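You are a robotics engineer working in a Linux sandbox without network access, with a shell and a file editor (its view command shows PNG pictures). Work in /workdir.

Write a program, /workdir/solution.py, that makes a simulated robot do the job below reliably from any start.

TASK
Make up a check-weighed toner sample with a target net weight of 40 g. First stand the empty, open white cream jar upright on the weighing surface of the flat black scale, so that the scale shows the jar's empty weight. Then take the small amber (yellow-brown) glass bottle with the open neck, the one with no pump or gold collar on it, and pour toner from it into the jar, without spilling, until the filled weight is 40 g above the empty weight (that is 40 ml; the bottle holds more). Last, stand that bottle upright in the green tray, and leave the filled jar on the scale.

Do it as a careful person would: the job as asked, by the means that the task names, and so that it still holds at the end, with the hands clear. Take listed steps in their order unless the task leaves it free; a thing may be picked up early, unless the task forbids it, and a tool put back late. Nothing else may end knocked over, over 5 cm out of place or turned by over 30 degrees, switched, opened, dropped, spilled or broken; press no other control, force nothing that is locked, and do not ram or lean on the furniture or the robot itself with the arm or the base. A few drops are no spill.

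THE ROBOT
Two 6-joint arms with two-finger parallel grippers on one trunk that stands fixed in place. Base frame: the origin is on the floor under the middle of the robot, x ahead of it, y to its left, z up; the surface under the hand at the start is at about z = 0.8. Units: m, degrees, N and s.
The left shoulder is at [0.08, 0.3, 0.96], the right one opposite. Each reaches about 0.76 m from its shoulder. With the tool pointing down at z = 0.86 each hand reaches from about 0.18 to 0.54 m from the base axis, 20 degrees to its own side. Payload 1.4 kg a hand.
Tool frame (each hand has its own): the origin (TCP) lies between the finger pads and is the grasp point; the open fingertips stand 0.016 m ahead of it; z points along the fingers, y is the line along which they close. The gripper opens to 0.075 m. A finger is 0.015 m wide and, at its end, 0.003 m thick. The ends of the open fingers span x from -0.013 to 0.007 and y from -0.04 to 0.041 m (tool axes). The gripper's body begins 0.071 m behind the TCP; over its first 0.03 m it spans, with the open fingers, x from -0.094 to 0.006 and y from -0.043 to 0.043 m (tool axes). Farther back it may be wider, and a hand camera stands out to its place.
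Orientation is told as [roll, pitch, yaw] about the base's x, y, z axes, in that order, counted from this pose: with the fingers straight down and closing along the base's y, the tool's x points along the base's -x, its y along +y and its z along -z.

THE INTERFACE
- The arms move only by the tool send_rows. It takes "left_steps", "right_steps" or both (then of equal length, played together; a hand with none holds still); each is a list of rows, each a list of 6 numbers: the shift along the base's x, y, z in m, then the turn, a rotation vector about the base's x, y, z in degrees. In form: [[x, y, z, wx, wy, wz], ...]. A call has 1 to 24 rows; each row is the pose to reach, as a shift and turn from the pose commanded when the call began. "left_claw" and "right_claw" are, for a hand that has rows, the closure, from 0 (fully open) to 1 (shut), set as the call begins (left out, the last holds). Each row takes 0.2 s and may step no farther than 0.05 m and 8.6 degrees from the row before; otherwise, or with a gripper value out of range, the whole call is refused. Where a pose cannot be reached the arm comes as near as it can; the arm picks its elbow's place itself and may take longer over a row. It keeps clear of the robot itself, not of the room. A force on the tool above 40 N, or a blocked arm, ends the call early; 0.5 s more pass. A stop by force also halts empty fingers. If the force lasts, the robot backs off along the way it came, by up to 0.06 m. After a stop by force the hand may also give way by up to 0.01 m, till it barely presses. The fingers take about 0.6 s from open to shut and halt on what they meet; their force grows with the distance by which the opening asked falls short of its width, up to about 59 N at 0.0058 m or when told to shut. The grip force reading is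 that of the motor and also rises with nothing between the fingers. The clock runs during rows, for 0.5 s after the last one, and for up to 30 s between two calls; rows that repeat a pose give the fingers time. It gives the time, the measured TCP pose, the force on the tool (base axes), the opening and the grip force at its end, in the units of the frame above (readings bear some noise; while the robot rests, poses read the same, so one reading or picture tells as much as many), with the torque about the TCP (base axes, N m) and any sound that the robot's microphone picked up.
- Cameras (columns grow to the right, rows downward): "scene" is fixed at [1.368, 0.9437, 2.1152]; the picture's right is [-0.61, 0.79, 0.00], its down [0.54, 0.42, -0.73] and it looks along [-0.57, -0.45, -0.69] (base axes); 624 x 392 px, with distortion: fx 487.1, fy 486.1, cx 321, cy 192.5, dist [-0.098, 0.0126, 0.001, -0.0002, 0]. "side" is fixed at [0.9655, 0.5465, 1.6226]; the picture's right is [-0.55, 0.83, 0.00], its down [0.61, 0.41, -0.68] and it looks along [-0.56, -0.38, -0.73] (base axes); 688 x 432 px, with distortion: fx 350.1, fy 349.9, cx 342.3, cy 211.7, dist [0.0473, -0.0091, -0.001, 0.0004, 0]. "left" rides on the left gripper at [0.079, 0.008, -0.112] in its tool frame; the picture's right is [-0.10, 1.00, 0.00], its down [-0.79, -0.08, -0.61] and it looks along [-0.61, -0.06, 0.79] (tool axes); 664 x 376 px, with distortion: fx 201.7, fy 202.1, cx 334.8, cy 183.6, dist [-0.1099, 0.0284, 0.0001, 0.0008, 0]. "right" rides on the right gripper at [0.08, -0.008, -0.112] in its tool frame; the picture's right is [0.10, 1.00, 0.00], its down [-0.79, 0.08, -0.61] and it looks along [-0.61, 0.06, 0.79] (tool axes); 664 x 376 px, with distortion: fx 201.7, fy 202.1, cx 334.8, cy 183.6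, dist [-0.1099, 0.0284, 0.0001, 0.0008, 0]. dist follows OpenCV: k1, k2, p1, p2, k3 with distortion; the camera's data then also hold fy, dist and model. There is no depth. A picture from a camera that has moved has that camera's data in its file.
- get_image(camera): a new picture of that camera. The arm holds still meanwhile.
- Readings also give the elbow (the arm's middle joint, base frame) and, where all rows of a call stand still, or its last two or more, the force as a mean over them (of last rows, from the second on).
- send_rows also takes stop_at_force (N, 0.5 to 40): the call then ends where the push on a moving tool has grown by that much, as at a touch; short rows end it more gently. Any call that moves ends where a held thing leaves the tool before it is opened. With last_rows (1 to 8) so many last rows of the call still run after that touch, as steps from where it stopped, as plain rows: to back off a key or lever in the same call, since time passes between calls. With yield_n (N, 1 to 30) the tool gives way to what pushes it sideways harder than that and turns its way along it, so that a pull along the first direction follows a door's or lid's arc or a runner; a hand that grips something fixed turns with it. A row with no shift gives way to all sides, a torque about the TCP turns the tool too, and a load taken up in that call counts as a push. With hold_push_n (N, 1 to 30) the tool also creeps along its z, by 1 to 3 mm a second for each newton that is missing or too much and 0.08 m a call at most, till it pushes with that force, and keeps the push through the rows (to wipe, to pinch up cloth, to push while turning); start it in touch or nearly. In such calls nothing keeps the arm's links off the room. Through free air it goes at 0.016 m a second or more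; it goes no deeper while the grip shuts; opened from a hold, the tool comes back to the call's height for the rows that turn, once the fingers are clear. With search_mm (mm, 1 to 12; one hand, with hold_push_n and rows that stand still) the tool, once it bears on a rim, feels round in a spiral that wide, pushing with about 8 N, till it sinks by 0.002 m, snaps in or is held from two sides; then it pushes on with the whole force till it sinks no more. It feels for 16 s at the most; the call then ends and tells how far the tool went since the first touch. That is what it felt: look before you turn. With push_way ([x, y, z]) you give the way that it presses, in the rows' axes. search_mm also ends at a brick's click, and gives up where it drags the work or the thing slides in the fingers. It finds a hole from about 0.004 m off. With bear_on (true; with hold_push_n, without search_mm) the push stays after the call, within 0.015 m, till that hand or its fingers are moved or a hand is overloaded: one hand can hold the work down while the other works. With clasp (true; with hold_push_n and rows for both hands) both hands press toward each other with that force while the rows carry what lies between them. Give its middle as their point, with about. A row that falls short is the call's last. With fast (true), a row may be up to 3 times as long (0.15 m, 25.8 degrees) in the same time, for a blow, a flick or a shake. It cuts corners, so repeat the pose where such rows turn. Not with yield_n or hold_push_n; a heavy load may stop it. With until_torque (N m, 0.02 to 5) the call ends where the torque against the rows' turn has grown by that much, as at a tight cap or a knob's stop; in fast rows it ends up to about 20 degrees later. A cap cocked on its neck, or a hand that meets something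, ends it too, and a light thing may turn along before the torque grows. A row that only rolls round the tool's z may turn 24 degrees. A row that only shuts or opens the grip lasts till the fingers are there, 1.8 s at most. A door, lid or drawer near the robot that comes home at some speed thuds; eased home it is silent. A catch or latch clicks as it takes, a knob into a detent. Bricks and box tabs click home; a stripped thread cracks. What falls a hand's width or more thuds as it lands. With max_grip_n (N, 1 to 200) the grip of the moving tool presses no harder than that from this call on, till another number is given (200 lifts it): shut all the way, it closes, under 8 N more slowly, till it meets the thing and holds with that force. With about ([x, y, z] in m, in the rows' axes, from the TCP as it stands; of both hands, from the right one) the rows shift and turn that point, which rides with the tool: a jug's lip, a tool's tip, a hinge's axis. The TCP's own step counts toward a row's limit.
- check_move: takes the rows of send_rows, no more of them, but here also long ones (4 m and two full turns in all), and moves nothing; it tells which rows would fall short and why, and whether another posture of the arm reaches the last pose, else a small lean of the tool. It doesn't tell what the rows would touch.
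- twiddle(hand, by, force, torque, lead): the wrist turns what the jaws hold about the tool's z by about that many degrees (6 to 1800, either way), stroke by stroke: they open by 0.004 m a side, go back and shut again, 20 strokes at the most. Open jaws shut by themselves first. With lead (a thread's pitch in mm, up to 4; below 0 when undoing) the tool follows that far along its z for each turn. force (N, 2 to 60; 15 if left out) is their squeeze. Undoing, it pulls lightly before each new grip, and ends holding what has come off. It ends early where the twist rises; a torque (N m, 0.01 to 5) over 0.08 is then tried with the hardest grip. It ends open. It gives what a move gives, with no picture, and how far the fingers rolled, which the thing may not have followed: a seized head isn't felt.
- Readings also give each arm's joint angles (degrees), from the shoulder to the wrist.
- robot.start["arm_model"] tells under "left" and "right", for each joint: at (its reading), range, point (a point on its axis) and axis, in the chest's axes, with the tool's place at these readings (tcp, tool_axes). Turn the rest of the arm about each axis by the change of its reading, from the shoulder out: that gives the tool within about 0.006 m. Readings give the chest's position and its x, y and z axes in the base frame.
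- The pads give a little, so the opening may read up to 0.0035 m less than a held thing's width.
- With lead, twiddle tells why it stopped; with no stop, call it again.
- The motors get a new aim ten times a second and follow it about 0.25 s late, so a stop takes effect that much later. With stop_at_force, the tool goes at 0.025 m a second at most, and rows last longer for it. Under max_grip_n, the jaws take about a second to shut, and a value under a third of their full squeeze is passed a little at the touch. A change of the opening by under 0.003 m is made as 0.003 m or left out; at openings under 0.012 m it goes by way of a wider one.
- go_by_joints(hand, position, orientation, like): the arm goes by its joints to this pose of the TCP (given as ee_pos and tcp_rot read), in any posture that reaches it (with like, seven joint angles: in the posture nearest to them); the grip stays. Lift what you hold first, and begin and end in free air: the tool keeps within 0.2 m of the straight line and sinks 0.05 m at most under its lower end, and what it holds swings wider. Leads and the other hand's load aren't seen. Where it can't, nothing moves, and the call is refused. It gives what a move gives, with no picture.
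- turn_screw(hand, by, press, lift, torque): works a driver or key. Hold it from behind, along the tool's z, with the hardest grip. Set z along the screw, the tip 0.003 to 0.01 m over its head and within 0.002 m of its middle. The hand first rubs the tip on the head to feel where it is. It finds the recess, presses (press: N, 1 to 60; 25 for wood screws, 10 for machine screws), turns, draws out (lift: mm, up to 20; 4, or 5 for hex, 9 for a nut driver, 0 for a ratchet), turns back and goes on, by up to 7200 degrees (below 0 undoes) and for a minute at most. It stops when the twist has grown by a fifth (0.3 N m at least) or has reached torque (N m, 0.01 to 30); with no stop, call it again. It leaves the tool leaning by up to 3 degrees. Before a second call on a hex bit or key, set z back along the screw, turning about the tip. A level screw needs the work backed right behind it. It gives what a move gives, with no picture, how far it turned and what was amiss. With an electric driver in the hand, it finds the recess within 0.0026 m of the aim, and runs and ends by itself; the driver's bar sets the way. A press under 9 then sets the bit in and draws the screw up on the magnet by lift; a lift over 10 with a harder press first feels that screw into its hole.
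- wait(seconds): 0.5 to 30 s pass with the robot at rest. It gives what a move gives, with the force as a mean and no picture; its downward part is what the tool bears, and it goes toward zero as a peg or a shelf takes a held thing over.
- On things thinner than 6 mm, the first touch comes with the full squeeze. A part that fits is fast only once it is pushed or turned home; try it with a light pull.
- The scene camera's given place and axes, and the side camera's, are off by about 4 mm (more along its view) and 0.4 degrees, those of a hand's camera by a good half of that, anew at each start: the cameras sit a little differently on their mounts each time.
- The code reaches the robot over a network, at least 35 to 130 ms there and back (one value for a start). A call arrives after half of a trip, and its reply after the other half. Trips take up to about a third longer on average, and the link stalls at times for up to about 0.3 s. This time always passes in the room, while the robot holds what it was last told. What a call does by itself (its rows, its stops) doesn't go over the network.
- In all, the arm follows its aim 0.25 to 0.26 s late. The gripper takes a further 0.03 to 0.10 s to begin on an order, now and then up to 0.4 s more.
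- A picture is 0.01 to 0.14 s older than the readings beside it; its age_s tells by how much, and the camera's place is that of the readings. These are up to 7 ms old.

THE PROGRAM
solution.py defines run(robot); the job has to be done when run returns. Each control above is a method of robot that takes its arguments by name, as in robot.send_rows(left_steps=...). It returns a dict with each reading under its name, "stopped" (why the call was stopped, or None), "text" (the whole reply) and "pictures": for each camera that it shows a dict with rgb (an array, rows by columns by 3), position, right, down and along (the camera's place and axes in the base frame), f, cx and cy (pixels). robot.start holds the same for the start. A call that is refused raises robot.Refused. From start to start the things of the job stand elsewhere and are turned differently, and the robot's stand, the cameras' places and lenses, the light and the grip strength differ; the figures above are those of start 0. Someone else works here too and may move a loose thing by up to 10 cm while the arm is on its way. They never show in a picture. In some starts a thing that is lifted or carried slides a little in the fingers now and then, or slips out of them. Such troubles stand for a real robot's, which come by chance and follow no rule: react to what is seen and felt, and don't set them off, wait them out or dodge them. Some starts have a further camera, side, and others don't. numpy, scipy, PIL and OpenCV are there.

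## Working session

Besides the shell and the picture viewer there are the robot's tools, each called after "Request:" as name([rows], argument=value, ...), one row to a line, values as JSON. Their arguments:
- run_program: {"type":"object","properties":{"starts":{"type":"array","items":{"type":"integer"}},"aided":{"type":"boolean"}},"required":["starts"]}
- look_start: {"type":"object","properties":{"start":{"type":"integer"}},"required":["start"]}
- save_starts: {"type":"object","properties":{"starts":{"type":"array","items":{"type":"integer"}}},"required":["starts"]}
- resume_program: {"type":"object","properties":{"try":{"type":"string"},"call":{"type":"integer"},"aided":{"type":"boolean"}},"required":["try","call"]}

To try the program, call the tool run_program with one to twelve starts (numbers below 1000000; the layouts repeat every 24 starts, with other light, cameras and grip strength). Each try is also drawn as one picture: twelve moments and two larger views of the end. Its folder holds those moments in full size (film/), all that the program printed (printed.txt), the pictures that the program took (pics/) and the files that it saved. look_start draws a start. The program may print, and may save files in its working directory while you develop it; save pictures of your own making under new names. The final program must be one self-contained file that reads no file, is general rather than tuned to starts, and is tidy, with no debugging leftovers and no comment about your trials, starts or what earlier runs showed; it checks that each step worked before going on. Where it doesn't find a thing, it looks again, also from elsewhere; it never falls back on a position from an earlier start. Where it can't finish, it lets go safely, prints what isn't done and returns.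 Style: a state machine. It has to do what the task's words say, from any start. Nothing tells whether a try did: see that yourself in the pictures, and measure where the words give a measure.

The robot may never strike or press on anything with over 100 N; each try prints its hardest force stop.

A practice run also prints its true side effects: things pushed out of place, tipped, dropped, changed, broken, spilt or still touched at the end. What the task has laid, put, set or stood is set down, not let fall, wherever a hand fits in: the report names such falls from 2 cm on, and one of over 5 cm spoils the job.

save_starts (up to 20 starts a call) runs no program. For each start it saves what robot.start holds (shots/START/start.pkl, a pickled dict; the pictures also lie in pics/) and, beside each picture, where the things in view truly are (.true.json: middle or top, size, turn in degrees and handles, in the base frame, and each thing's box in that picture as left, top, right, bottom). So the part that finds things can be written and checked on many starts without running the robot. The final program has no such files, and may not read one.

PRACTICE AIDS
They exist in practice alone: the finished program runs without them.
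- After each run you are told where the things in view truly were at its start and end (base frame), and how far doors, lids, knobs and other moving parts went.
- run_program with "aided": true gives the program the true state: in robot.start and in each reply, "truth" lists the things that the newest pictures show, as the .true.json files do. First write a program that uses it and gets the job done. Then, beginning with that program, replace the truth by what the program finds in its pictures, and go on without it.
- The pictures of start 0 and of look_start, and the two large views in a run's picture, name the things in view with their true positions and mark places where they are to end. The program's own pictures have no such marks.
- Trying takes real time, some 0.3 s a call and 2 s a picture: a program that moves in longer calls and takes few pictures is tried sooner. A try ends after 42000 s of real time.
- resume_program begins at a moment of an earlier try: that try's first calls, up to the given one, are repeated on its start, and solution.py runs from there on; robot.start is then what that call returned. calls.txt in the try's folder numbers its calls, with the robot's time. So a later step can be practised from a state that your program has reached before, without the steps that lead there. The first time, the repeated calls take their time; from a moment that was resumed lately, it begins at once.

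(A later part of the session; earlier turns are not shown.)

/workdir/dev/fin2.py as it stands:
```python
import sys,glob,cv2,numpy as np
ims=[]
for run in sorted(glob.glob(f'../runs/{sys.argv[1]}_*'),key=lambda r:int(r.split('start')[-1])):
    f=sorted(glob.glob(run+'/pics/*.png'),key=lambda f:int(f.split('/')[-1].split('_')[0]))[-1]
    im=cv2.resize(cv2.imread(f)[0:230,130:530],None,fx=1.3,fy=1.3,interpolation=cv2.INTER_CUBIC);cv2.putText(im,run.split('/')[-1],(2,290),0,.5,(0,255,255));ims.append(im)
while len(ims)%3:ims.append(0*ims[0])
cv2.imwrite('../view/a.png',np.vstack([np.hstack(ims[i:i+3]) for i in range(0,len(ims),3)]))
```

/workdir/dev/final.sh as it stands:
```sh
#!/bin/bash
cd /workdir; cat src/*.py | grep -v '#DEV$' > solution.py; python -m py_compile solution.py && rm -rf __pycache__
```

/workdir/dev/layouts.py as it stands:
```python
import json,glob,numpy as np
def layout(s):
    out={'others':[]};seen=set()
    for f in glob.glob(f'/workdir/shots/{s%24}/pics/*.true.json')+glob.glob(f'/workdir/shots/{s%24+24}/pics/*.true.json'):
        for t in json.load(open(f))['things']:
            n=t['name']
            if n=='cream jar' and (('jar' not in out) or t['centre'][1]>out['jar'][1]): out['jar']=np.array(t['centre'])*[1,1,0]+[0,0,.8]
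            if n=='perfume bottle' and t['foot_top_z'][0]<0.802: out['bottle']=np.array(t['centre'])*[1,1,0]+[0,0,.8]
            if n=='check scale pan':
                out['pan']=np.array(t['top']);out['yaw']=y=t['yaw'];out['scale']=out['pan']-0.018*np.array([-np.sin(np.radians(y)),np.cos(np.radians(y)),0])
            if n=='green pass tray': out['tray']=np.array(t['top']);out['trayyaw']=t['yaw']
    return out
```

```bash
cd /workdir && grep -H 'plan pour' runs/0{15,16,17,21,22,24}_*/log.txt | grep -v ' 0\.\]' | cut -c1-150; dev/fkall 2>&1 | cut -c1-230
```

```text
runs/015_start25/log.txt:  plan pour [ 64.      0.    -20.      0.007] left 0.62 (17, 8, 99) [37. 45. 55. 63. 94. 85.]
runs/015_start40/log.txt:  plan pour [ 76.      0.    -30.      0.007] left 0.88 (10, 6, 149) [28. 53. 45. 56. 98. 85.]
runs/016_start54/log.txt:  plan pour [ 76.      0.    -40.      0.014] left 2.15 (5, 4, 73) [33. 58. 37. 43. 96. 86.]
runs/017_start51/log.txt:  plan pour [260.   -0.5  10.    0. ] left 0.58 (12, 5, 74) [ 26.  46.  55.  70.  95. -53.]
runs/017_start59/log.txt:  plan pour [244.   -0.5  10.    0. ] left 0.7 (12, 5, 77) [ 42.  45.  57.  70.  94. -55.]
runs/017_start65/log.txt:  plan pour [304.      0.      0.      0.007] right 0.47 (13, 10, 39) [40. 43. 63. 75. 75. 98.]
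runs/017_start66/log.txt:  plan pour [256.   -0.5  10.    0. ] left 0.47 (11, 5, 78) [ 40.  37.  71.  63.  98. -47.]
runs/017_start67/log.txt:  plan pour [ 68.      0.    -40.      0.014] left 2.56 (11, 4, 83) [27. 53. 47. 48. 86. 74.]
runs/021_start59/log.txt:  plan pour [248.   -0.5  10.    0. ] left 0.42 (9, 6, 69) [ 42.  46.  56.  71.  94. -51.]
runs/021_start67/log.txt:  plan pour [ 56.      0.    -40.      0.014] left 2.29 (10, 4, 71) [26. 54. 46. 50. 79. 64.]
runs/021_start70/log.txt:  plan pour [296.      0.     20.      0.014] right 1.18 (15, 5, 91) [35. 48. 52. 64. 89. 85.]
runs/021_start78/log.txt:  plan pour [292.      0.     30.      0.014] right 2.18 (2, 6, 66) [27. 62. 28. 65. 86. 77.]
runs/021_start78/log.txt:  plan pour [292.      0.5    30.      0.014] right 3.78 (1, 6, 54) [28. 64. 25. 66. 92. 91.]
runs/021_start88/log.txt:  plan pour [ 60.      0.    -30.      0.007] left 1.78 (9, 4, 71) [27. 54. 44. 57. 87. 70.]
runs/021_start91/log.txt:  plan pour [ 56.      0.    -40.      0.014] left 2.19 (10, 5, 70) [26. 54. 46. 50. 79. 63.]
runs/024_start126/log.txt:  plan pour [292.      0.     30.      0.007] right 1.81 (2, 5, 67) [26. 62. 28. 64. 86. 75.]
runs/024_start131/log.txt:  plan pour [248.   -0.5  10.    0. ] left 0.38 (10, 7, 71) [ 42.  45.  58.  70.  94. -51.]
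runs/024_start136/log.txt:  plan pour [ 64.      0.    -30.      0.007] left 1.69 (9, 5, 76) [27. 54. 44. 56. 88. 74.]
runs/024_start138/log.txt:  plan pour [244.   -0.5   0.    0. ] left 0.47 (11, 6, 77) [ 39.  44.  61.  75.  98. -64.]
0 sim 249.7 cpu 11 bottle l 0.21 (25, 11, 28) pour [260. 0. 10. 0.] l 0.08 (16, 7, 102) c0.855 0 c0.894 58 view r 2.93 (48, 24, 29) 0.32 0.67 0.77 c0.894 58 put l 0.01 (14, 15, 65) c0.864 0
1 sim 263.9 cpu 11 bottle l 0.1 (41, 11, 96) pour [232. 0. 10. 0.] l 0.21 (11, 7, 74) c0.855 0 c0.894 58 view r 2.66 (10, 23, 44) 0.32 0.82 1.0 c0.894 58 put l 0.24 (9, 15, 52) c0.868 8
2 sim 269.9 cpu 10 bottle l 0.1 (25, 11, 35) pour [240. 0. 10. 0.] l 0.24 (14, 7, 73) c0.855 0 c0.894 58 view r 1.83 (42, 25, 38) 0.21 0.54 0.92 c0.894 58 put l 0.08 (13, 15, 64) c0.864 0
3 sim 244.9 cpu 10 bottle l 0.1 (16, 11, 30) pour [248. 0. 10. 0.] l 0.28 (18, 7, 98) c0.855 0 c0.894 58 view r 2.04 (47, 24, 40) 0.27 0.65 0.81 c0.894 58 put l 0.17 (14, 15, 69) c0.866 0
4 sim 295.5 cpu 11 bottle l 0.11 (17, 11, 28) pour [240. 0. 10. 0.] l 0.3 (17, 7, 86) c0.855 0 c0.894 58 view r 2.91 (29, 25, 27) 0.32 0.77 0.71 c0.894 58 put l 0.01 (13, 15, 64) c0.864 0
5 sim 257.3 cpu 11 bottle r 0.1 (33, 11, 80) pour [280. 0. 0. 0.] r 0.04 (13, 7, 81) c0.855 0 c0.894 58 view l 1.24 (19, 33, 38) 0.24 0.7 1.0 c0.894 58 put r 0.14 (11, 15, 29) c0.865 8
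6 sim 254.9 cpu 10 bottle l 0.1 (14, 11, 26) pour [228. 0. 40. 0.014] l 3.5 (4, 3, 25) c0.855 0 c0.908 58 view r 1.09 (16, 28, 78) 0.21 0.77 1.0 c0.908 58 put l 0.01 (15, 15, 20) c0.864 0
7 sim 273.7 cpu 11 bottle r 0.08 (29, 22, 82) pour [288. 0. 0. 0.] r 0.2 (14, 7, 61) c0.855 0 c0.894 58 view l 1.01 (58, 30, 34) 0.24 0.89 0.81 c0.894 58 put r 0.0 (14, 17, 62) c0.87 0
8 sim 293.3 cpu 11 bottle r 0.0 (31, 22, 40) pour [292. 0. 0. 0.] r 0.01 (14, 7, 60) c0.855 0 c0.894 58 view l 1.07 (42, 35, 71) 0.27 0.8 0.77 c0.894 58 put r 0.01 (14, 18, 66) c0.87 0
9 sim 287.5 cpu 11 bottle l 0.25 (33, 11, 15) pour [244. 0. 10. 0.] l 0.26 (13, 7, 62) c0.864 0 c0.894 58 view r 1.96 (44, 33, 114) 0.32 0.72 0.88 c0.894 58 put l 0.01 (16, 15, 68) c0.864 0
10 sim 257.5 cpu 10 bottle r 0.0 (22, 22, 36) pour [284. 0. 0. 0.] r 0.11 (12, 7, 17) c0.855 0 c0.894 58 view l 1.36 (50, 29, 35) 0.24 0.61 1.0 c0.894 58 put r 0.01 (18, 18, 41) c0.865 0
11 sim 263.5 cpu 11 bottle l 0.1 (21, 11, 44) pour [244. -0.5 10. 0. ] l 0.34 (11, 7, 77) c0.855 0 c0.894 58 view r 2.33 (26, 30, 27) 0.32 0.77 1.0 c0.894 58 put l 0.01 (13, 15, 64) c0.864 0
12 sim 258.5 cpu 10 bottle r 0.1 (50, 11, 58) pour [284. 0. 0. 0.] r 0.0 (12, 7, 93) c0.855 0 c0.894 58 view l 1.38 (32, 29, 50) 0.24 0.67 1.0 c0.894 58 put r 0.3 (11, 13, 27) c0.865 8
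13 sim 280.7 cpu 11 bottle r 0.1 (41, 11, 28) pour [296. 0. 10. 0.] r 0.04 (16, 7, 94) c0.858 0 c0.894 58 view l 1.46 (49, 25, 36) route lacks 0.008 0.27 0.8 0.71 route lacks 0.004 c0.894 58 put r 0.35 (11, 14, 23) c0.922 0
14 sim 246.9 cpu 10 bottle l 0.1 (43, 11, 97) pour [244. 0. 10. 0.] l 0.19 (15, 7, 87) c0.855 0 c0.894 58 view r 2.13 (52, 26, 169) 0.21 0.66 0.58 c0.894 58 put l 0.01 (13, 15, 66) c0.864 0
15 sim 252.7 cpu 10 bottle l 0.12 (16, 11, 19) pour [236. 0. 10. 0.] l 0.63 (9, 7, 67) c0.855 0 c0.894 58 view r 2.32 (10, 26, 44) 0.32 0.82 0.94 c0.894 58 put l 0.03 (10, 15, 61) c0.864 0
16 sim 265.3 cpu 10 bottle l 1.46 (18, 11, -10) pour [248. 0. 30. 0.007] l 1.68 (12, 4, 46) c0.855 0 c0.901 58 view r 1.43 (13, 33, 79) 0.21 0.65 0.77 c0.901 58 put l 0.04 (13, 15, 22) c0.864 0
17 sim 285.3 cpu 11 bottle l 0.21 (16, 11, 18) pour [240. 0. 10. 0.] l 0.46 (15, 7, 78) c0.856 0 c0.894 58 view r 1.96 (25, 28, 39) 0.32 0.78 1.0 c0.894 58 put l 0.0 (33, 15, 83) c0.864 0
18 sim 293.1 cpu 11 bottle l 0.14 (17, 11, 27) pour [244. 0. 10. 0.] l 0.31 (15, 7, 91) c0.855 0 c0.894 58 view r 2.43 (24, 23, 39) 0.32 0.78 0.75 c0.894 58 put l 0.0 (13, 15, 78) c0.864 0
19 sim 267.3 cpu 13 bottle l 0.1 (22, 11, 27) pour [ 68. 0. -30. 0.007] l 2.02 (5, 4, 55) c0.977 0 c0.916 58 view r 1.55 (52, 33, 63) 0.24 0.66 0.88 c0.915 58 put l 0.18 (10, 15, 17) c0.891 0
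20 sim 258.9 cpu 12 bottle r 0.11 (21, 11, 42) pour [300. 0. 10. 0.] r 0.05 (12, 7, 89) c0.855 0 c0.894 58 view l 1.35 (35, 32, 36) 0.27 0.69 0.79 c0.894 58 put r 0.2 (10, 15, 18) c0.898 0
21 sim 252.9 cpu 11 bottle r 0.1 (18, 11, 63) pour [264. 0. 10. 0.] r 0.05 (14, 7, 120) c0.855 0 c0.894 58 view l 1.34 (16, 31, 42) 0.21 0.65 1.0 c0.894 58 put r 0.37 (8, 12, 40) c0.879 8
22 sim 272.1 cpu 12 bottle r 1.24 (11, 11, -6) pour [292. 0. 10. 0.] r 0.07 (10, 7, 84) c0.855 0 c0.894 58 view l 0.89 (57, 26, 101) 0.18 0.77 1.0 route lacks 0.008 c0.894 58 put r 0.13 (10, 13, 19) c0.908 0
23 sim 255.3 cpu 10 bottle l 0.1 (30, 11, 64) pour [256. 0. 10. 0.] l 0.19 (19, 7, 97) c0.855 0 c0.894 58 view r 2.59 (12, 24, 31) 0.32 0.77 1.0 c0.894 58 put l 0.01 (12, 15, 62) c0.864 0
```

```bash
cd /workdir && dev/final.sh && awk 'length>120' solution.py; for r in runs/0{21,22,24}_*; do echo ${r#runs/} $(grep '  carry' $r/log.txt | awk '{print $(NF-1)}'); done
```

```text
021_start59 0.873 0.854 0.854 0.894 0.894 0.864
021_start67 0.873 0.856 0.908 0.908 0.902
021_start70 0.873 0.864 0.908 0.908 0.922
021_start77 0.873 0.853 0.894 0.894 0.872
021_start78 0.873 0.867 0.908 0.928 0.908 0.908 0.855 0.864
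021_start81 0.855 0.873 0.856 0.894 0.894 0.865
021_start84 0.873 0.859 0.894 0.894 0.918
021_start87 0.873 0.854 0.894 0.894 0.864
021_start88 0.873 0.853 0.901 0.901 0.907
021_start91 0.873 0.861 0.856 0.908 0.908 0.907
022_start103 0.873 0.859 0.894 0.894 0.866
022_start104 0.873 0.859 0.894 0.894 0.87
022_start106 0.873 0.857 0.894 0.894 0.866
022_start109 0.873 0.861
022_start110
022_start113 0.873 0.857 0.894 0.895 0.87
022_start116 0.873 0.862 0.857 0.857 0.853 0.894 0.894 0.864
022_start118 0.873 0.861 0.894 0.894 0.92
022_start119 0.873 0.855 0.857 0.894 0.894 0.865
022_start96 0.873
022_start97 0.873 0.854 0.894 0.894 0.865
022_start99 0.873 0.854 0.894 0.894 0.864
024_start120 0.873 0.856 0.894 0.894 0.864
024_start122 0.873 0.853 0.894 0.894 0.865
024_start124 0.873 0.855 0.894 0.894 0.864
024_start126 0.873 0.858 0.901 0.901 0.855 0.865
024_start129 0.873 0.855 0.894 0.894 0.864
024_start131 0.855 0.873 0.854 0.894 0.894 0.864
024_start133 0.873 0.861 0.894 0.915
024_start134 0.873 0.854 0.894 0.894 0.865
024_start136 0.873 0.857 0.901 0.901 0.907
024_start138 0.873 0.854 0.894 0.894 0.864
024_start141 0.873 0.858 0.894 0.894 0.865
024_start142 0.873 0.856 0.894 0.894 0.868
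```

Request:
run_program(starts=[156,157,158,159,160,161,162,163,164,165,166,174])

```text
start 156: the program ran to its end; ended at 318 s after 280 calls; force stops 0; side effects: none; picture: runs/026_start156/film.png
truly, at the start (base frame, m): cream jar middle [0.48, -0.455, 0.828], turned 32.0 degrees; check scale pan top [0.482, -0.134, 0.818], turned -86.0 degrees; perfume bottle middle [0.382, 0.217, 0.844], turned -27.0 degrees; green pass tray top [0.739, -0.073, 0.804], turned 95.0 degrees; wiping cloth middle [0.71, 0.171, 0.801], its own corners [[0.75, 0.274, 0.801], [0.748, 0.274, 0.803], [0.758, 0.076, 0.803], [0.76, 0.075, 0.801]], 54% lying open; check scale tare button middle [0.382, -0.195, 0.819], slid to -0.0 (shut 0.0, open 0.002); check scale middle [0.464, -0.135, 0.809], turned -86.0 degrees; perfume bottle middle [0.682, -0.562, 0.848], turned 76.0 degrees
truly, at the end (base frame, m): cream jar middle [0.488, -0.133, 0.846], turned 73.0 degrees; perfume bottle middle [0.716, -0.136, 0.848], turned -51.0 degrees; green pass tray top [0.739, -0.073, 0.804], turned 95.0 degrees; check scale tare button middle [0.382, -0.195, 0.819], slid to -0.0 (shut 0.0, open 0.002); bottle collar middle [0.677, -0.417, 0.892], turned -116.0 degrees; perfume bottle middle [0.682, -0.562, 0.848], turned 76.0 degrees; crimped bottle middle [0.677, -0.417, 0.851], turned -116.0 degrees
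truly, parts that move: check scale tare button slides from 0 (shut) to 2 (open) mm: -0 at the start, -0 to -0 on the way, -0 at the end
The empty jar weighs 40 g.
Done: the jar on the scale holds 41 g, and the bottle stands in the tray.

start 157: the program ran to its end; ended at 348 s after 294 calls; force stops 0; side effects: none; picture: runs/026_start157/film.png
truly, at the start (base frame, m): cream jar middle [0.351, -0.227, 0.828], turned 142.0 degrees; check scale pan top [0.43, 0.034, 0.818], turned -85.0 degrees; perfume bottle middle [0.336, 0.263, 0.844], turned -121.0 degrees; green pass tray top [0.696, 0.096, 0.804], turned 32.0 degrees; bottle collar middle [0.633, -0.243, 0.892], turned -114.0 degrees; crimped bottle middle [0.633, -0.243, 0.851], turned -114.0 degrees; perfume bottle middle [0.641, -0.388, 0.848], turned 78.0 degrees; wiping cloth middle [0.649, 0.346, 0.801], its own corners [[0.685, 0.45, 0.801], [0.684, 0.449, 0.803], [0.699, 0.252, 0.803], [0.702, 0.251, 0.801]], 54% lying open; check scale middle [0.412, 0.033, 0.809], turned -85.0 degrees; check scale tare button middle [0.331, -0.03, 0.819], slid to -0.0 (shut 0.0, open 0.002); bottle collar middle [0.621, -0.114, 0.892], turned -167.0 degrees; crimped bottle middle [0.621, -0.114, 0.851], turned -167.0 degrees; collar tray middle [0.662, -0.175, 0.817], turned -85.0 degrees; bottle collar middle [0.697, -0.172, 0.892], turned -9.0 degrees; crimped bottle middle [0.697, -0.172, 0.851], turned -9.0 degrees; perfume bottle middle [0.653, -0.507, 0.848], turned 58.0 degrees
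truly, at the end (base frame, m): cream jar middle [0.436, 0.04, 0.846], turned 159.0 degrees; check scale pan top [0.43, 0.034, 0.818], turned -85.0 degrees; perfume bottle middle [0.66, 0.05, 0.848], turned -143.0 degrees; green pass tray top [0.696, 0.096, 0.804], turned 32.0 degrees; perfume bottle middle [0.653, -0.507, 0.848], turned 58.0 degrees; perfume bottle middle [0.641, -0.388, 0.848], turned 78.0 degrees; jar lid middle [0.656, -0.658, 0.851], turned 66.0 degrees; cream jar middle [0.656, -0.658, 0.828], turned 66.0 degrees; bottle tray middle [0.687, -0.444, 0.817], turned -85.0 degrees; bottle collar middle [0.633, -0.243, 0.892], turned -114.0 degrees
truly, parts that move: check scale tare button slides from 0 (shut) to 2 (open) mm: -0 at the start, -0 to -0 on the way, -0 at the end
The empty jar weighs 40 g.
Done: the jar on the scale holds 42 g, and the bottle stands in the tray.

start 158: the program ran to its end; ended at 355 s after 291 calls; force stops 0; side effects: none; picture: runs/026_start158/film.png
truly, at the start (base frame, m): cream jar middle [0.481, -0.262, 0.828], turned 162.0 degrees; check scale pan top [0.506, 0.076, 0.818], turned -93.0 degrees; perfume bottle middle [0.577, 0.315, 0.844], turned 143.0 degrees; green pass tray top [0.725, 0.11, 0.804], turned 97.0 degrees; check scale middle [0.488, 0.077, 0.809], turned -93.0 degrees; perfume bottle middle [0.652, -0.374, 0.848], turned 69.0 degrees; bottle collar middle [0.666, -0.229, 0.892], turned -123.0 degrees; check scale tare button middle [0.399, 0.027, 0.819], slid to -0.0 (shut 0.0, open 0.002); crimped bottle middle [0.666, -0.229, 0.851], turned -123.0 degrees; perfume bottle middle [0.645, -0.493, 0.848], turned 50.0 degrees; bottle tray middle [0.689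, -0.436, 0.817], turned -93.0 degrees; bottle collar middle [0.673, -0.099, 0.892], turned -175.0 degrees; collar tray middle [0.704, -0.166, 0.817], turned -93.0 degrees; crimped bottle middle [0.673, -0.099, 0.851], turned -175.0 degrees; perfume bottle middle [0.732, -0.378, 0.848], turned 174.0 degrees; bottle collar middle [0.739, -0.168, 0.892], turned -17.0 degrees
truly, at the end (base frame, m): cream jar middle [0.507, 0.071, 0.846], turned -159.0 degrees; check scale pan top [0.506, 0.076, 0.818], turned -93.0 degrees; perfume bottle middle [0.708, 0.142, 0.848], turned 153.0 degrees; green pass tray top [0.725, 0.11, 0.804], turned 97.0 degrees; jar lid middle [0.627, -0.643, 0.851], turned 57.0 degrees; perfume bottle middle [0.645, -0.493, 0.848], turned 50.0 degrees; cream jar middle [0.627, -0.643, 0.828], turned 57.0 degrees; perfume bottle middle [0.652, -0.374, 0.848], turned 69.0 degrees
truly, parts that move: check scale tare button slides from 0 (shut) to 2 (open) mm: -0 at the start, -0 to -0 on the way, -0 at the end
The empty jar weighs 40 g.
pick_bottle: the bottle is not seen where it was
Done: the jar on the scale holds 40 g, and the bottle stands in the tray.

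start 159: the program ran to its end; ended at 382 s after 325 calls; force stops 0; side effects: none; picture: runs/026_start159/film.png
truly, at the start (base frame, m): cream jar middle [0.537, -0.191, 0.828], turned 53.0 degrees; check scale pan top [0.476, 0.004, 0.818], turned -88.0 degrees; perfume bottle middle [0.398, 0.185, 0.844], turned -47.0 degrees; green pass tray top [0.717, 0.049, 0.804], turned 90.0 degrees; check scale tare button middle [0.374, -0.055, 0.819], slid to -0.0 (shut 0.0, open 0.002); bottle collar middle [0.664, -0.285, 0.892], turned -117.0 degrees; crimped bottle middle [0.664, -0.285, 0.851], turned -117.0 degrees; perfume bottle middle [0.664, -0.43, 0.848], turned 75.0 degrees; bottle collar middle [0.659, -0.155, 0.892], turned -170.0 degrees; crimped bottle middle [0.659, -0.155, 0.851], turned -170.0 degrees; check scale middle [0.458, 0.003, 0.809], turned -88.0 degrees; collar tray middle [0.696, -0.218, 0.817], turned -88.0 degrees; wiping cloth middle [0.713, 0.303, 0.801], its own corners [[0.755, 0.405, 0.801], [0.753, 0.404, 0.803], [0.758, 0.206, 0.803], [0.76, 0.205, 0.801]], 54% lying open; bottle collar middle [0.731, -0.217, 0.892], turned -12.0 degrees; crimped bottle middle [0.731, -0.217, 0.851], turned -12.0 degrees; bottle tray middle [0.706, -0.488, 0.817], turned -88.0 degrees
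truly, at the end (base frame, m): cream jar middle [0.483, -0.003, 0.846], turned 69.0 degrees; check scale pan top [0.476, 0.004, 0.818], turned -88.0 degrees; perfume bottle middle [0.69, -0.013, 0.848], turned -61.0 degrees; green pass tray top [0.717, 0.049, 0.804], turned 90.0 degrees; perfume bottle middle [0.668, -0.55, 0.848], turned 55.0 degrees; perfume bottle middle [0.664, -0.43, 0.848], turned 75.0 degrees; jar lid middle [0.664, -0.7, 0.851], turned 63.0 degrees; bottle collar middle [0.664, -0.285, 0.892], turned -117.0 degrees; cream jar middle [0.664, -0.7, 0.828], turned 63.0 degrees
truly, parts that move: check scale tare button slides from 0 (shut) to 2 (open) mm: -0 at the start, -0 to -0 on the way, -0 at the end
pick_jar: the jar is not seen where it was
The empty jar weighs 40 g.
Done: the jar on the scale holds 40 g, and the bottle stands in the tray.

start 160: the program ran to its end; ended at 374 s after 302 calls; force stops 0; side effects: none; picture: runs/026_start160/film.png
truly, at the start (base frame, m): cream jar middle [0.73, -0.216, 0.828], turned 35.0 degrees; check scale pan top [0.599, 0.043, 0.818], turned -51.0 degrees; perfume bottle middle [0.335, 0.255, 0.844], turned -137.0 degrees; green pass tray top [0.755, 0.273, 0.804], turned -136.0 degrees; wiping cloth middle [0.606, 0.424, 0.801], its own corners [[0.578, 0.531, 0.801], [0.577, 0.53, 0.803], [0.7, 0.375, 0.803], [0.703, 0.375, 0.801]], 54% lying open; check scale tare button middle [0.554, -0.065, 0.819], slid to -0.0 (shut 0.0, open 0.002); check scale middle [0.586, 0.032, 0.809], turned -51.0 degrees; pass tray middle [0.755, 0.273, 0.817], turned -136.0 degrees
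truly, at the end (base frame, m): cream jar middle [0.568, 0.045, 0.846], turned 62.0 degrees; check scale pan top [0.599, 0.043, 0.818], turned -51.0 degrees; perfume bottle middle [0.735, 0.278, 0.848], turned -90.0 degrees; green pass tray top [0.755, 0.273, 0.804], turned -136.0 degrees; wiping cloth middle [0.606, 0.424, 0.801], its own corners [[0.578, 0.531, 0.801], [0.577, 0.53, 0.803], [0.7, 0.375, 0.803], [0.703, 0.375, 0.801]], 54% lying open
truly, parts that move: check scale tare button slides from 0 (shut) to 2 (open) mm: -0 at the start, -0 to -0 on the way, -0 at the end
The empty jar weighs 40 g.
Done: the jar on the scale holds 40 g, and the bottle stands in the tray.

start 161: the program ran to its end; ended at 401 s after 325 calls; force stops 0; side effects: none; picture: runs/026_start161/film.png
truly, at the start (base frame, m): cream jar middle [0.301, -0.113, 0.828], turned 91.0 degrees; check scale pan top [0.367, 0.022, 0.818], turned -90.0 degrees; perfume bottle middle [0.283, 0.149, 0.844], turned -117.0 degrees; green pass tray top [0.638, 0.045, 0.804], turned 96.0 degrees; bottle collar middle [0.545, -0.272, 0.892], turned -119.0 degrees; crimped bottle middle [0.545, -0.272, 0.851], turned -119.0 degrees; perfume bottle middle [0.541, -0.417, 0.848], turned 73.0 degrees; bottle collar middle [0.545, -0.142, 0.892], turned -172.0 degrees; collar tray middle [0.58, -0.207, 0.817], turned -90.0 degrees; crimped bottle middle [0.545, -0.142, 0.851], turned -172.0 degrees; wiping cloth middle [0.613, 0.313, 0.801], its own corners [[0.659, 0.413, 0.801], [0.658, 0.413, 0.803], [0.655, 0.215, 0.803], [0.657, 0.214, 0.801]], 54% lying open; bottle collar middle [0.615, -0.207, 0.892], turned -14.0 degrees; crimped bottle middle [0.615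, -0.207, 0.851], turned -14.0 degrees; perfume bottle middle [0.621, -0.417, 0.848], turned 178.0 degrees; bottle tray middle [0.581, -0.477, 0.817], turned -90.0 degrees; perfume bottle middle [0.541, -0.537, 0.848], turned 53.0 degrees
truly, at the end (base frame, m): cream jar middle [0.373, 0.016, 0.846], turned 110.0 degrees; perfume bottle middle [0.605, 0.01, 0.848], turned 180.0 degrees; green pass tray top [0.638, 0.045, 0.804], turned 96.0 degrees; perfume bottle middle [0.541, -0.537, 0.848], turned 53.0 degrees; perfume bottle middle [0.541, -0.417, 0.848], turned 73.0 degrees; jar lid middle [0.531, -0.687, 0.851], turned 61.0 degrees; cream jar middle [0.531, -0.687, 0.828], turned 61.0 degrees; bottle tray middle [0.581, -0.477, 0.817], turned -90.0 degrees; perfume bottle middle [0.621, -0.537, 0.848], turned 116.0 degrees; bottle collar middle [0.545, -0.272, 0.892], turned -119.0 degrees; perfume bottle middle [0.621, -0.417, 0.848], turned 178.0 degrees; crimped bottle middle [0.545, -0.272, 0.851], turned -119.0 degrees; wiping cloth middle [0.613, 0.313, 0.801], its own corners [[0.659, 0.413, 0.801], [0.658, 0.413, 0.803], [0.655, 0.215, 0.803], [0.657, 0.214, 0.801]], 54% lying open
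truly, parts that move: check scale tare button slides from 0 (shut) to 2 (open) mm: -0 at the start, -0 to -0 on the way, -0 at the end
The empty jar weighs 40 g.
pick_bottle: the bottle slipped out of the right hand
pour: the bottle has slid in the right hand
Done: the jar on the scale holds 40 g, and the bottle stands in the tray.

start 162: the program ran to its end; ended at 394 s after 309 calls; force stops 0; side effects: none; picture: runs/026_start162/film.png
truly, at the start (base frame, m): cream jar middle [0.322, -0.141, 0.828], turned -158.0 degrees; check scale pan top [0.424, 0.045, 0.818], turned -92.0 degrees; perfume bottle middle [0.386, 0.181, 0.844], turned 149.0 degrees; green pass tray top [0.707, 0.065, 0.804], turned -9.0 degrees; bottle collar middle [0.589, -0.257, 0.892], turned -122.0 degrees; crimped bottle middle [0.589, -0.257, 0.851], turned -122.0 degrees; perfume bottle middle [0.578, -0.402, 0.848], turned 70.0 degrees; bottle collar middle [0.594, -0.127, 0.892], turned -174.0 degrees; collar tray middle [0.626, -0.193, 0.817], turned -92.0 degrees; crimped bottle middle [0.594, -0.127, 0.851], turned -174.0 degrees; check scale middle [0.406, 0.046, 0.809], turned -92.0 degrees; bottle tray middle [0.615, -0.463, 0.817], turned -92.0 degrees; bottle collar middle [0.661, -0.195, 0.892], turned -16.0 degrees; perfume bottle middle [0.658, -0.405, 0.848], turned 175.0 degrees; perfume bottle middle [0.573, -0.521, 0.848], turned 51.0 degrees; crimped bottle middle [0.661, -0.195, 0.851], turned -16.0 degrees
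truly, at the end (base frame, m): cream jar middle [0.428, 0.047, 0.846], turned -151.0 degrees; check scale pan top [0.424, 0.045, 0.818], turned -92.0 degrees; perfume bottle middle [0.694, 0.067, 0.848], turned 171.0 degrees; green pass tray top [0.707, 0.065, 0.804], turned -9.0 degrees; perfume bottle middle [0.573, -0.521, 0.848], turned 51.0 degrees; jar lid middle [0.557, -0.671, 0.851], turned 58.0 degrees; perfume bottle middle [0.578, -0.402, 0.848], turned 70.0 degrees; cream jar middle [0.557, -0.671, 0.828], turned 58.0 degrees; bottle tray middle [0.615, -0.463, 0.817], turned -92.0 degrees; perfume bottle middle [0.653, -0.525, 0.848], turned 114.0 degrees; bottle collar middle [0.589, -0.257, 0.892], turned -122.0 degrees; perfume bottle middle [0.658, -0.405, 0.848], turned 175.0 degrees; crimped bottle middle [0.589, -0.257, 0.851], turned -122.0 degrees
truly, parts that move: check scale tare button slides from 0 (shut) to 2 (open) mm: -0 at the start, -0 to -0 on the way, -0 at the end
pick_jar: the jar is not seen where it was
The empty jar weighs 40 g.
Done: the jar on the scale holds 40 g, and the bottle stands in the tray.

start 163: the program ran to its end; ended at 431 s after 354 calls; force stops 0; side effects: none; picture: runs/026_start163/film.png
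truly, at the start (base frame, m): cream jar middle [0.654, -0.143, 0.828], turned 115.0 degrees; check scale pan top [0.609, 0.016, 0.818], turned -50.0 degrees; perfume bottle middle [0.422, 0.098, 0.844], turned -95.0 degrees; green pass tray top [0.792, 0.278, 0.804], turned -141.0 degrees; wiping cloth middle [0.614, 0.397, 0.801], its own corners [[0.585, 0.504, 0.801], [0.585, 0.502, 0.803], [0.709, 0.348, 0.803], [0.711, 0.349, 0.801]], 54% lying open; check scale tare button middle [0.564, -0.093, 0.819], slid to -0.0 (shut 0.0, open 0.002); check scale middle [0.595, 0.005, 0.809], turned -50.0 degrees; pass tray middle [0.792, 0.278, 0.817], turned -141.0 degrees
truly, at the end (base frame, m): cream jar middle [0.577, 0.019, 0.846], turned 136.0 degrees; check scale pan top [0.609, 0.016, 0.818], turned -50.0 degrees; perfume bottle middle [0.735, 0.25, 0.848], turned -72.0 degrees; green pass tray top [0.792, 0.278, 0.804], turned -141.0 degrees; wiping cloth middle [0.614, 0.397, 0.801], its own corners [[0.585, 0.504, 0.801], [0.585, 0.502, 0.803], [0.709, 0.348, 0.803], [0.711, 0.349, 0.801]], 54% lying open
truly, parts that move: check scale tare button slides from 0 (shut) to 2 (open) mm: -0 at the start, -0 to -0 on the way, -0 at the end
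pick_jar: the jar has slid in the right hand
The empty jar weighs 40 g.
pour: the left arm was stopped on its way
Done: the jar on the scale holds 40 g, and the bottle stands in the tray.

start 164: the program ran to its end; ended at 381 s after 316 calls; force stops 0; side effects: none; picture: runs/026_start164/film.png
truly, at the start (base frame, m): cream jar middle [0.35, -0.131, 0.828], turned -112.0 degrees; check scale pan top [0.404, 0.071, 0.818], turned -83.0 degrees; perfume bottle middle [0.332, 0.308, 0.844], turned 149.0 degrees; green pass tray top [0.68, 0.113, 0.804], turned 9.0 degrees; perfume bottle middle [0.625, -0.346, 0.848], turned 79.0 degrees; bottle collar middle [0.614, -0.201, 0.892], turned -113.0 degrees; check scale middle [0.386, 0.069, 0.809], turned -83.0 degrees; crimped bottle middle [0.614, -0.201, 0.851], turned -113.0 degrees; wiping cloth middle [0.616, 0.388, 0.801], its own corners [[0.65, 0.493, 0.801], [0.649, 0.492, 0.803], [0.669, 0.296, 0.803], [0.671, 0.294, 0.801]], 54% lying open; perfume bottle middle [0.639, -0.465, 0.848], turned 60.0 degrees; bottle tray middle [0.672, -0.401, 0.817], turned -83.0 degrees; bottle collar middle [0.599, -0.072, 0.892], turned -165.0 degrees; collar tray middle [0.641, -0.133, 0.817], turned -83.0 degrees; crimped bottle middle [0.599, -0.072, 0.851], turned -165.0 degrees; perfume bottle middle [0.705, -0.337, 0.848], turned -176.0 degrees; check scale tare button middle [0.307, 0.005, 0.819], slid to -0.0 (shut 0.0, open 0.002)
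truly, at the end (base frame, m): cream jar middle [0.411, 0.068, 0.846], turned -98.0 degrees; check scale pan top [0.404, 0.071, 0.818], turned -83.0 degrees; perfume bottle middle [0.628, 0.076, 0.848], turned 122.0 degrees; green pass tray top [0.68, 0.113, 0.804], turned 9.0 degrees; perfume bottle middle [0.639, -0.465, 0.848], turned 60.0 degrees; jar lid middle [0.646, -0.615, 0.851], turned 67.0 degrees; wiping cloth middle [0.616, 0.388, 0.801], its own corners [[0.65, 0.493, 0.801], [0.649, 0.492, 0.803], [0.669, 0.296, 0.803], [0.671, 0.294, 0.801]], 54% lying open; perfume bottle middle [0.625, -0.346, 0.848], turned 79.0 degrees; cream jar middle [0.646, -0.615, 0.828], turned 67.0 degrees; bottle tray middle [0.672, -0.401, 0.817], turned -83.0 degrees
truly, parts that move: check scale tare button slides from 0 (shut) to 2 (open) mm: -0 at the start, -0 to -0 on the way, -0 at the end
pick_jar: the jar is not seen where it was
The empty jar weighs 40 g.
Done: the jar on the scale holds 40 g, and the bottle stands in the tray.

start 165: the program ran to its end; ended at 323 s after 278 calls; force stops 0; side effects: none; picture: runs/026_start165/film.png
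truly, at the start (base frame, m): cream jar middle [0.381, -0.517, 0.828], turned 144.0 degrees; check scale pan top [0.49, -0.209, 0.818], turned -93.0 degrees; perfume bottle middle [0.593, 0.111, 0.844], turned 114.0 degrees; green pass tray top [0.769, -0.176, 0.804], turned 77.0 degrees; check scale tare button middle [0.383, -0.258, 0.819], slid to -0.0 (shut 0.0, open 0.002); perfume bottle middle [0.635, -0.659, 0.848], turned 69.0 degrees; wiping cloth middle [0.755, 0.065, 0.801], its own corners [[0.806, 0.163, 0.801], [0.805, 0.162, 0.803], [0.79, -0.035, 0.803], [0.792, -0.036, 0.801]], 54% lying open
truly, at the end (base frame, m): cream jar middle [0.488, -0.201, 0.846], turned -169.0 degrees; check scale pan top [0.49, -0.209, 0.818], turned -93.0 degrees; perfume bottle middle [0.736, -0.201, 0.848], turned 103.0 degrees; green pass tray top [0.769, -0.176, 0.804], turned 77.0 degrees; check scale tare button middle [0.383, -0.258, 0.819], slid to -0.0 (shut 0.0, open 0.002); bottle collar middle [0.649, -0.514, 0.892], turned -123.0 degrees; crimped bottle middle [0.649, -0.514, 0.851], turned -123.0 degrees; bottle collar middle [0.657, -0.385, 0.892], turned -175.0 degrees; perfume bottle middle [0.635, -0.659, 0.848], turned 69.0 degrees; check scale middle [0.472, -0.208, 0.809], turned -93.0 degrees; crimped bottle middle [0.657, -0.385, 0.851], turned -175.0 degrees; bottle collar middle [0.723, -0.454, 0.892], turned -17.0 degrees; collar tray middle [0.688, -0.452, 0.817], turned -93.0 degrees
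truly, parts that move: check scale tare button slides from 0 (shut) to 2 (open) mm: -0 at the start, -0 to -0 on the way, -0 at the end
The empty jar weighs 40 g.
Done: the jar on the scale holds 40 g, and the bottle stands in the tray.

start 166: the program ran to its end; ended at 373 s after 297 calls; force stops 0; side effects: none; picture: runs/026_start166/film.png
truly, at the start (base frame, m): cream jar middle [0.435, -0.253, 0.828], turned 136.0 degrees; check scale pan top [0.479, -0.008, 0.818], turned -94.0 degrees; perfume bottle middle [0.349, 0.286, 0.845], turned 167.0 degrees; green pass tray top [0.73, -0.04, 0.804], turned 176.0 degrees; bottle collar middle [0.636, -0.314, 0.892], turned -123.0 degrees; crimped bottle middle [0.636, -0.314, 0.851], turned -123.0 degrees; check scale tare button middle [0.371, -0.056, 0.819], slid to -0.0 (shut 0.0, open 0.002); bottle collar middle [0.644, -0.184, 0.892], turned -176.0 degrees; crimped bottle middle [0.644, -0.184, 0.851], turned -176.0 degrees; perfume bottle middle [0.621, -0.458, 0.848], turned 69.0 degrees; collar tray middle [0.675, -0.251, 0.817], turned -94.0 degrees; check scale middle [0.461, -0.007, 0.809], turned -94.0 degrees; bottle collar middle [0.71, -0.254, 0.892], turned -18.0 degrees; crimped bottle middle [0.71, -0.254, 0.851], turned -18.0 degrees; perfume bottle middle [0.701, -0.464, 0.848], turned 174.0 degrees; bottle tray middle [0.657, -0.521, 0.817], turned -94.0 degrees
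truly, at the end (base frame, m): cream jar middle [0.484, -0.004, 0.846], turned 165.0 degrees; check scale pan top [0.479, -0.008, 0.818], turned -94.0 degrees; perfume bottle middle [0.686, -0.041, 0.848], turned 112.0 degrees; green pass tray top [0.73, -0.04, 0.804], turned 176.0 degrees; perfume bottle middle [0.613, -0.578, 0.848], turned 49.0 degrees; perfume bottle middle [0.621, -0.458, 0.848], turned 69.0 degrees; jar lid middle [0.593, -0.727, 0.851], turned 57.0 degrees; cream jar middle [0.593, -0.727, 0.828], turned 57.0 degrees; bottle tray middle [0.657, -0.521, 0.817], turned -94.0 degrees; bottle collar middle [0.636, -0.314, 0.892], turned -123.0 degrees; crimped bottle middle [0.636, -0.314, 0.851], turned -123.0 degrees; perfume bottle middle [0.693, -0.583, 0.848], turned 112.0 degrees; perfume bottle middle [0.701, -0.464, 0.848], turned 174.0 degrees
truly, parts that move: check scale tare button slides from 0 (shut) to 2 (open) mm: -0 at the start, -0 to -0 on the way, -0 at the end
The empty jar weighs 40 g.
Done: the jar on the scale holds 41 g, and the bottle stands in the tray.

start 174: the program ran to its end; ended at 339 s after 301 calls; force stops 0; side effects: none; picture: runs/026_start174/film.png
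truly, at the start (base frame, m): cream jar middle [0.651, -0.236, 0.828], turned 9.0 degrees; check scale pan top [0.613, -0.043, 0.818], turned -51.0 degrees; perfume bottle middle [0.43, 0.262, 0.844], turned 20.0 degrees; green pass tray top [0.746, 0.163, 0.804], turned -135.0 degrees; check scale tare button middle [0.567, -0.152, 0.819], slid to -0.0 (shut 0.0, open 0.002); check scale middle [0.599, -0.055, 0.809], turned -51.0 degrees; wiping cloth middle [0.619, 0.338, 0.801], its own corners [[0.591, 0.444, 0.801], [0.59, 0.443, 0.803], [0.713, 0.288, 0.803], [0.716, 0.289, 0.801]], 54% lying open
truly, at the end (base frame, m): cream jar middle [0.577, -0.046, 0.846], turned -38.0 degrees; check scale pan top [0.613, -0.043, 0.818], turned -51.0 degrees; perfume bottle middle [0.736, 0.174, 0.848], turned 31.0 degrees; green pass tray top [0.746, 0.163, 0.804], turned -135.0 degrees; wiping cloth middle [0.619, 0.338, 0.801], its own corners [[0.591, 0.444, 0.801], [0.59, 0.443, 0.803], [0.713, 0.288, 0.803], [0.716, 0.289, 0.801]], 54% lying open
truly, parts that move: check scale tare button slides from 0 (shut) to 2 (open) mm: -0 at the start, -0 to -0 on the way, -0 at the end
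pick_jar: the jar is not seen where it was
The empty jar weighs 40 g.
Done: the jar on the scale holds 40 g, and the bottle stands in the tray.
```

```bash
cd /workdir; cp solution.py /tmp/solution_026.py; cp -r src /tmp/src_026; cd dev; python fin2.py 026; cd ..; awk '{print $2,$4}' runs/026_start163/calls.txt | awk '{c=substr($2,1,1); printf "%s", c; if(NR%50==0) printf " %d %s\n", NR, $1}'; echo; awk '{print $1,$2,$4}' runs/026_start163/calls.txt | sed -n '175,300p' | grep -v 'get_im\|wait' | tr '\n' ';'
```

```text
ggcscscscsggcsgcsgcssgcsgcsgcsgcsgcsgcssgcsscssgcs 50 79.5
sgcssgcsgcsgcssgcsggggcsgcssgcsggcsgcscsgcsggcsgcs 100 155.3
gcsgsssgssgsssgsgswsgcscssgsssssssssssscsgssgsgsss 150 206.5
gsgswsgcsgggggssssssssssssgcswgwgwgwgwgcscsgssgssg 200 262.4
sgsgswsgcsgcssgggggcsggwgwggswgwggswgwgwgwgwggswgw 250 313.2
gwgwggswgwgwggswgwgwggswgwgwgscscscssgcssgggggcsgg 300 363.7
wgwgswgwgwgcscssgcssggggsgsssssssssssgcscswgwgwgwg 350 424.8
wgcs
175 231.7 send_rows;176 233.8 send_rows;178 234.3 check_move;179 238.0 send_rows;190 248.6 check_move;191 252.9 send_rows;192 253.0 check_move;193 256.7 send_rows;195 258.8 send_rows;196 259.6 send_rows;198 261.5 send_rows;199 262.3 send_rows;201 264.2 send_rows;203 265.5 send_rows;205 267.6 send_rows;207 271.2 send_rows;209 272.0 check_move;210 276.9 send_rows;212 277.4 check_move;213 282.8 send_rows;214 284.0 send_rows;220 286.9 check_move;221 290.6 send_rows;229 296.4 send_rows;235 301.3 send_rows;247 310.6 send_rows;257 317.9 send_rows;265 323.6 send_rows;273 329.3 send_rows;280 336.2 send_rows;281 336.4 check_move;282 338.4 send_rows;283 338.6 check_move;284 342.0 send_rows;285 342.6 check_move;286 348.1 send_rows;287 349.7 send_rows;289 350.2 check_move;290 355.6 send_rows;291 356.5 send_rows;297 359.5 check_move;298 363.2 send_rows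;
```

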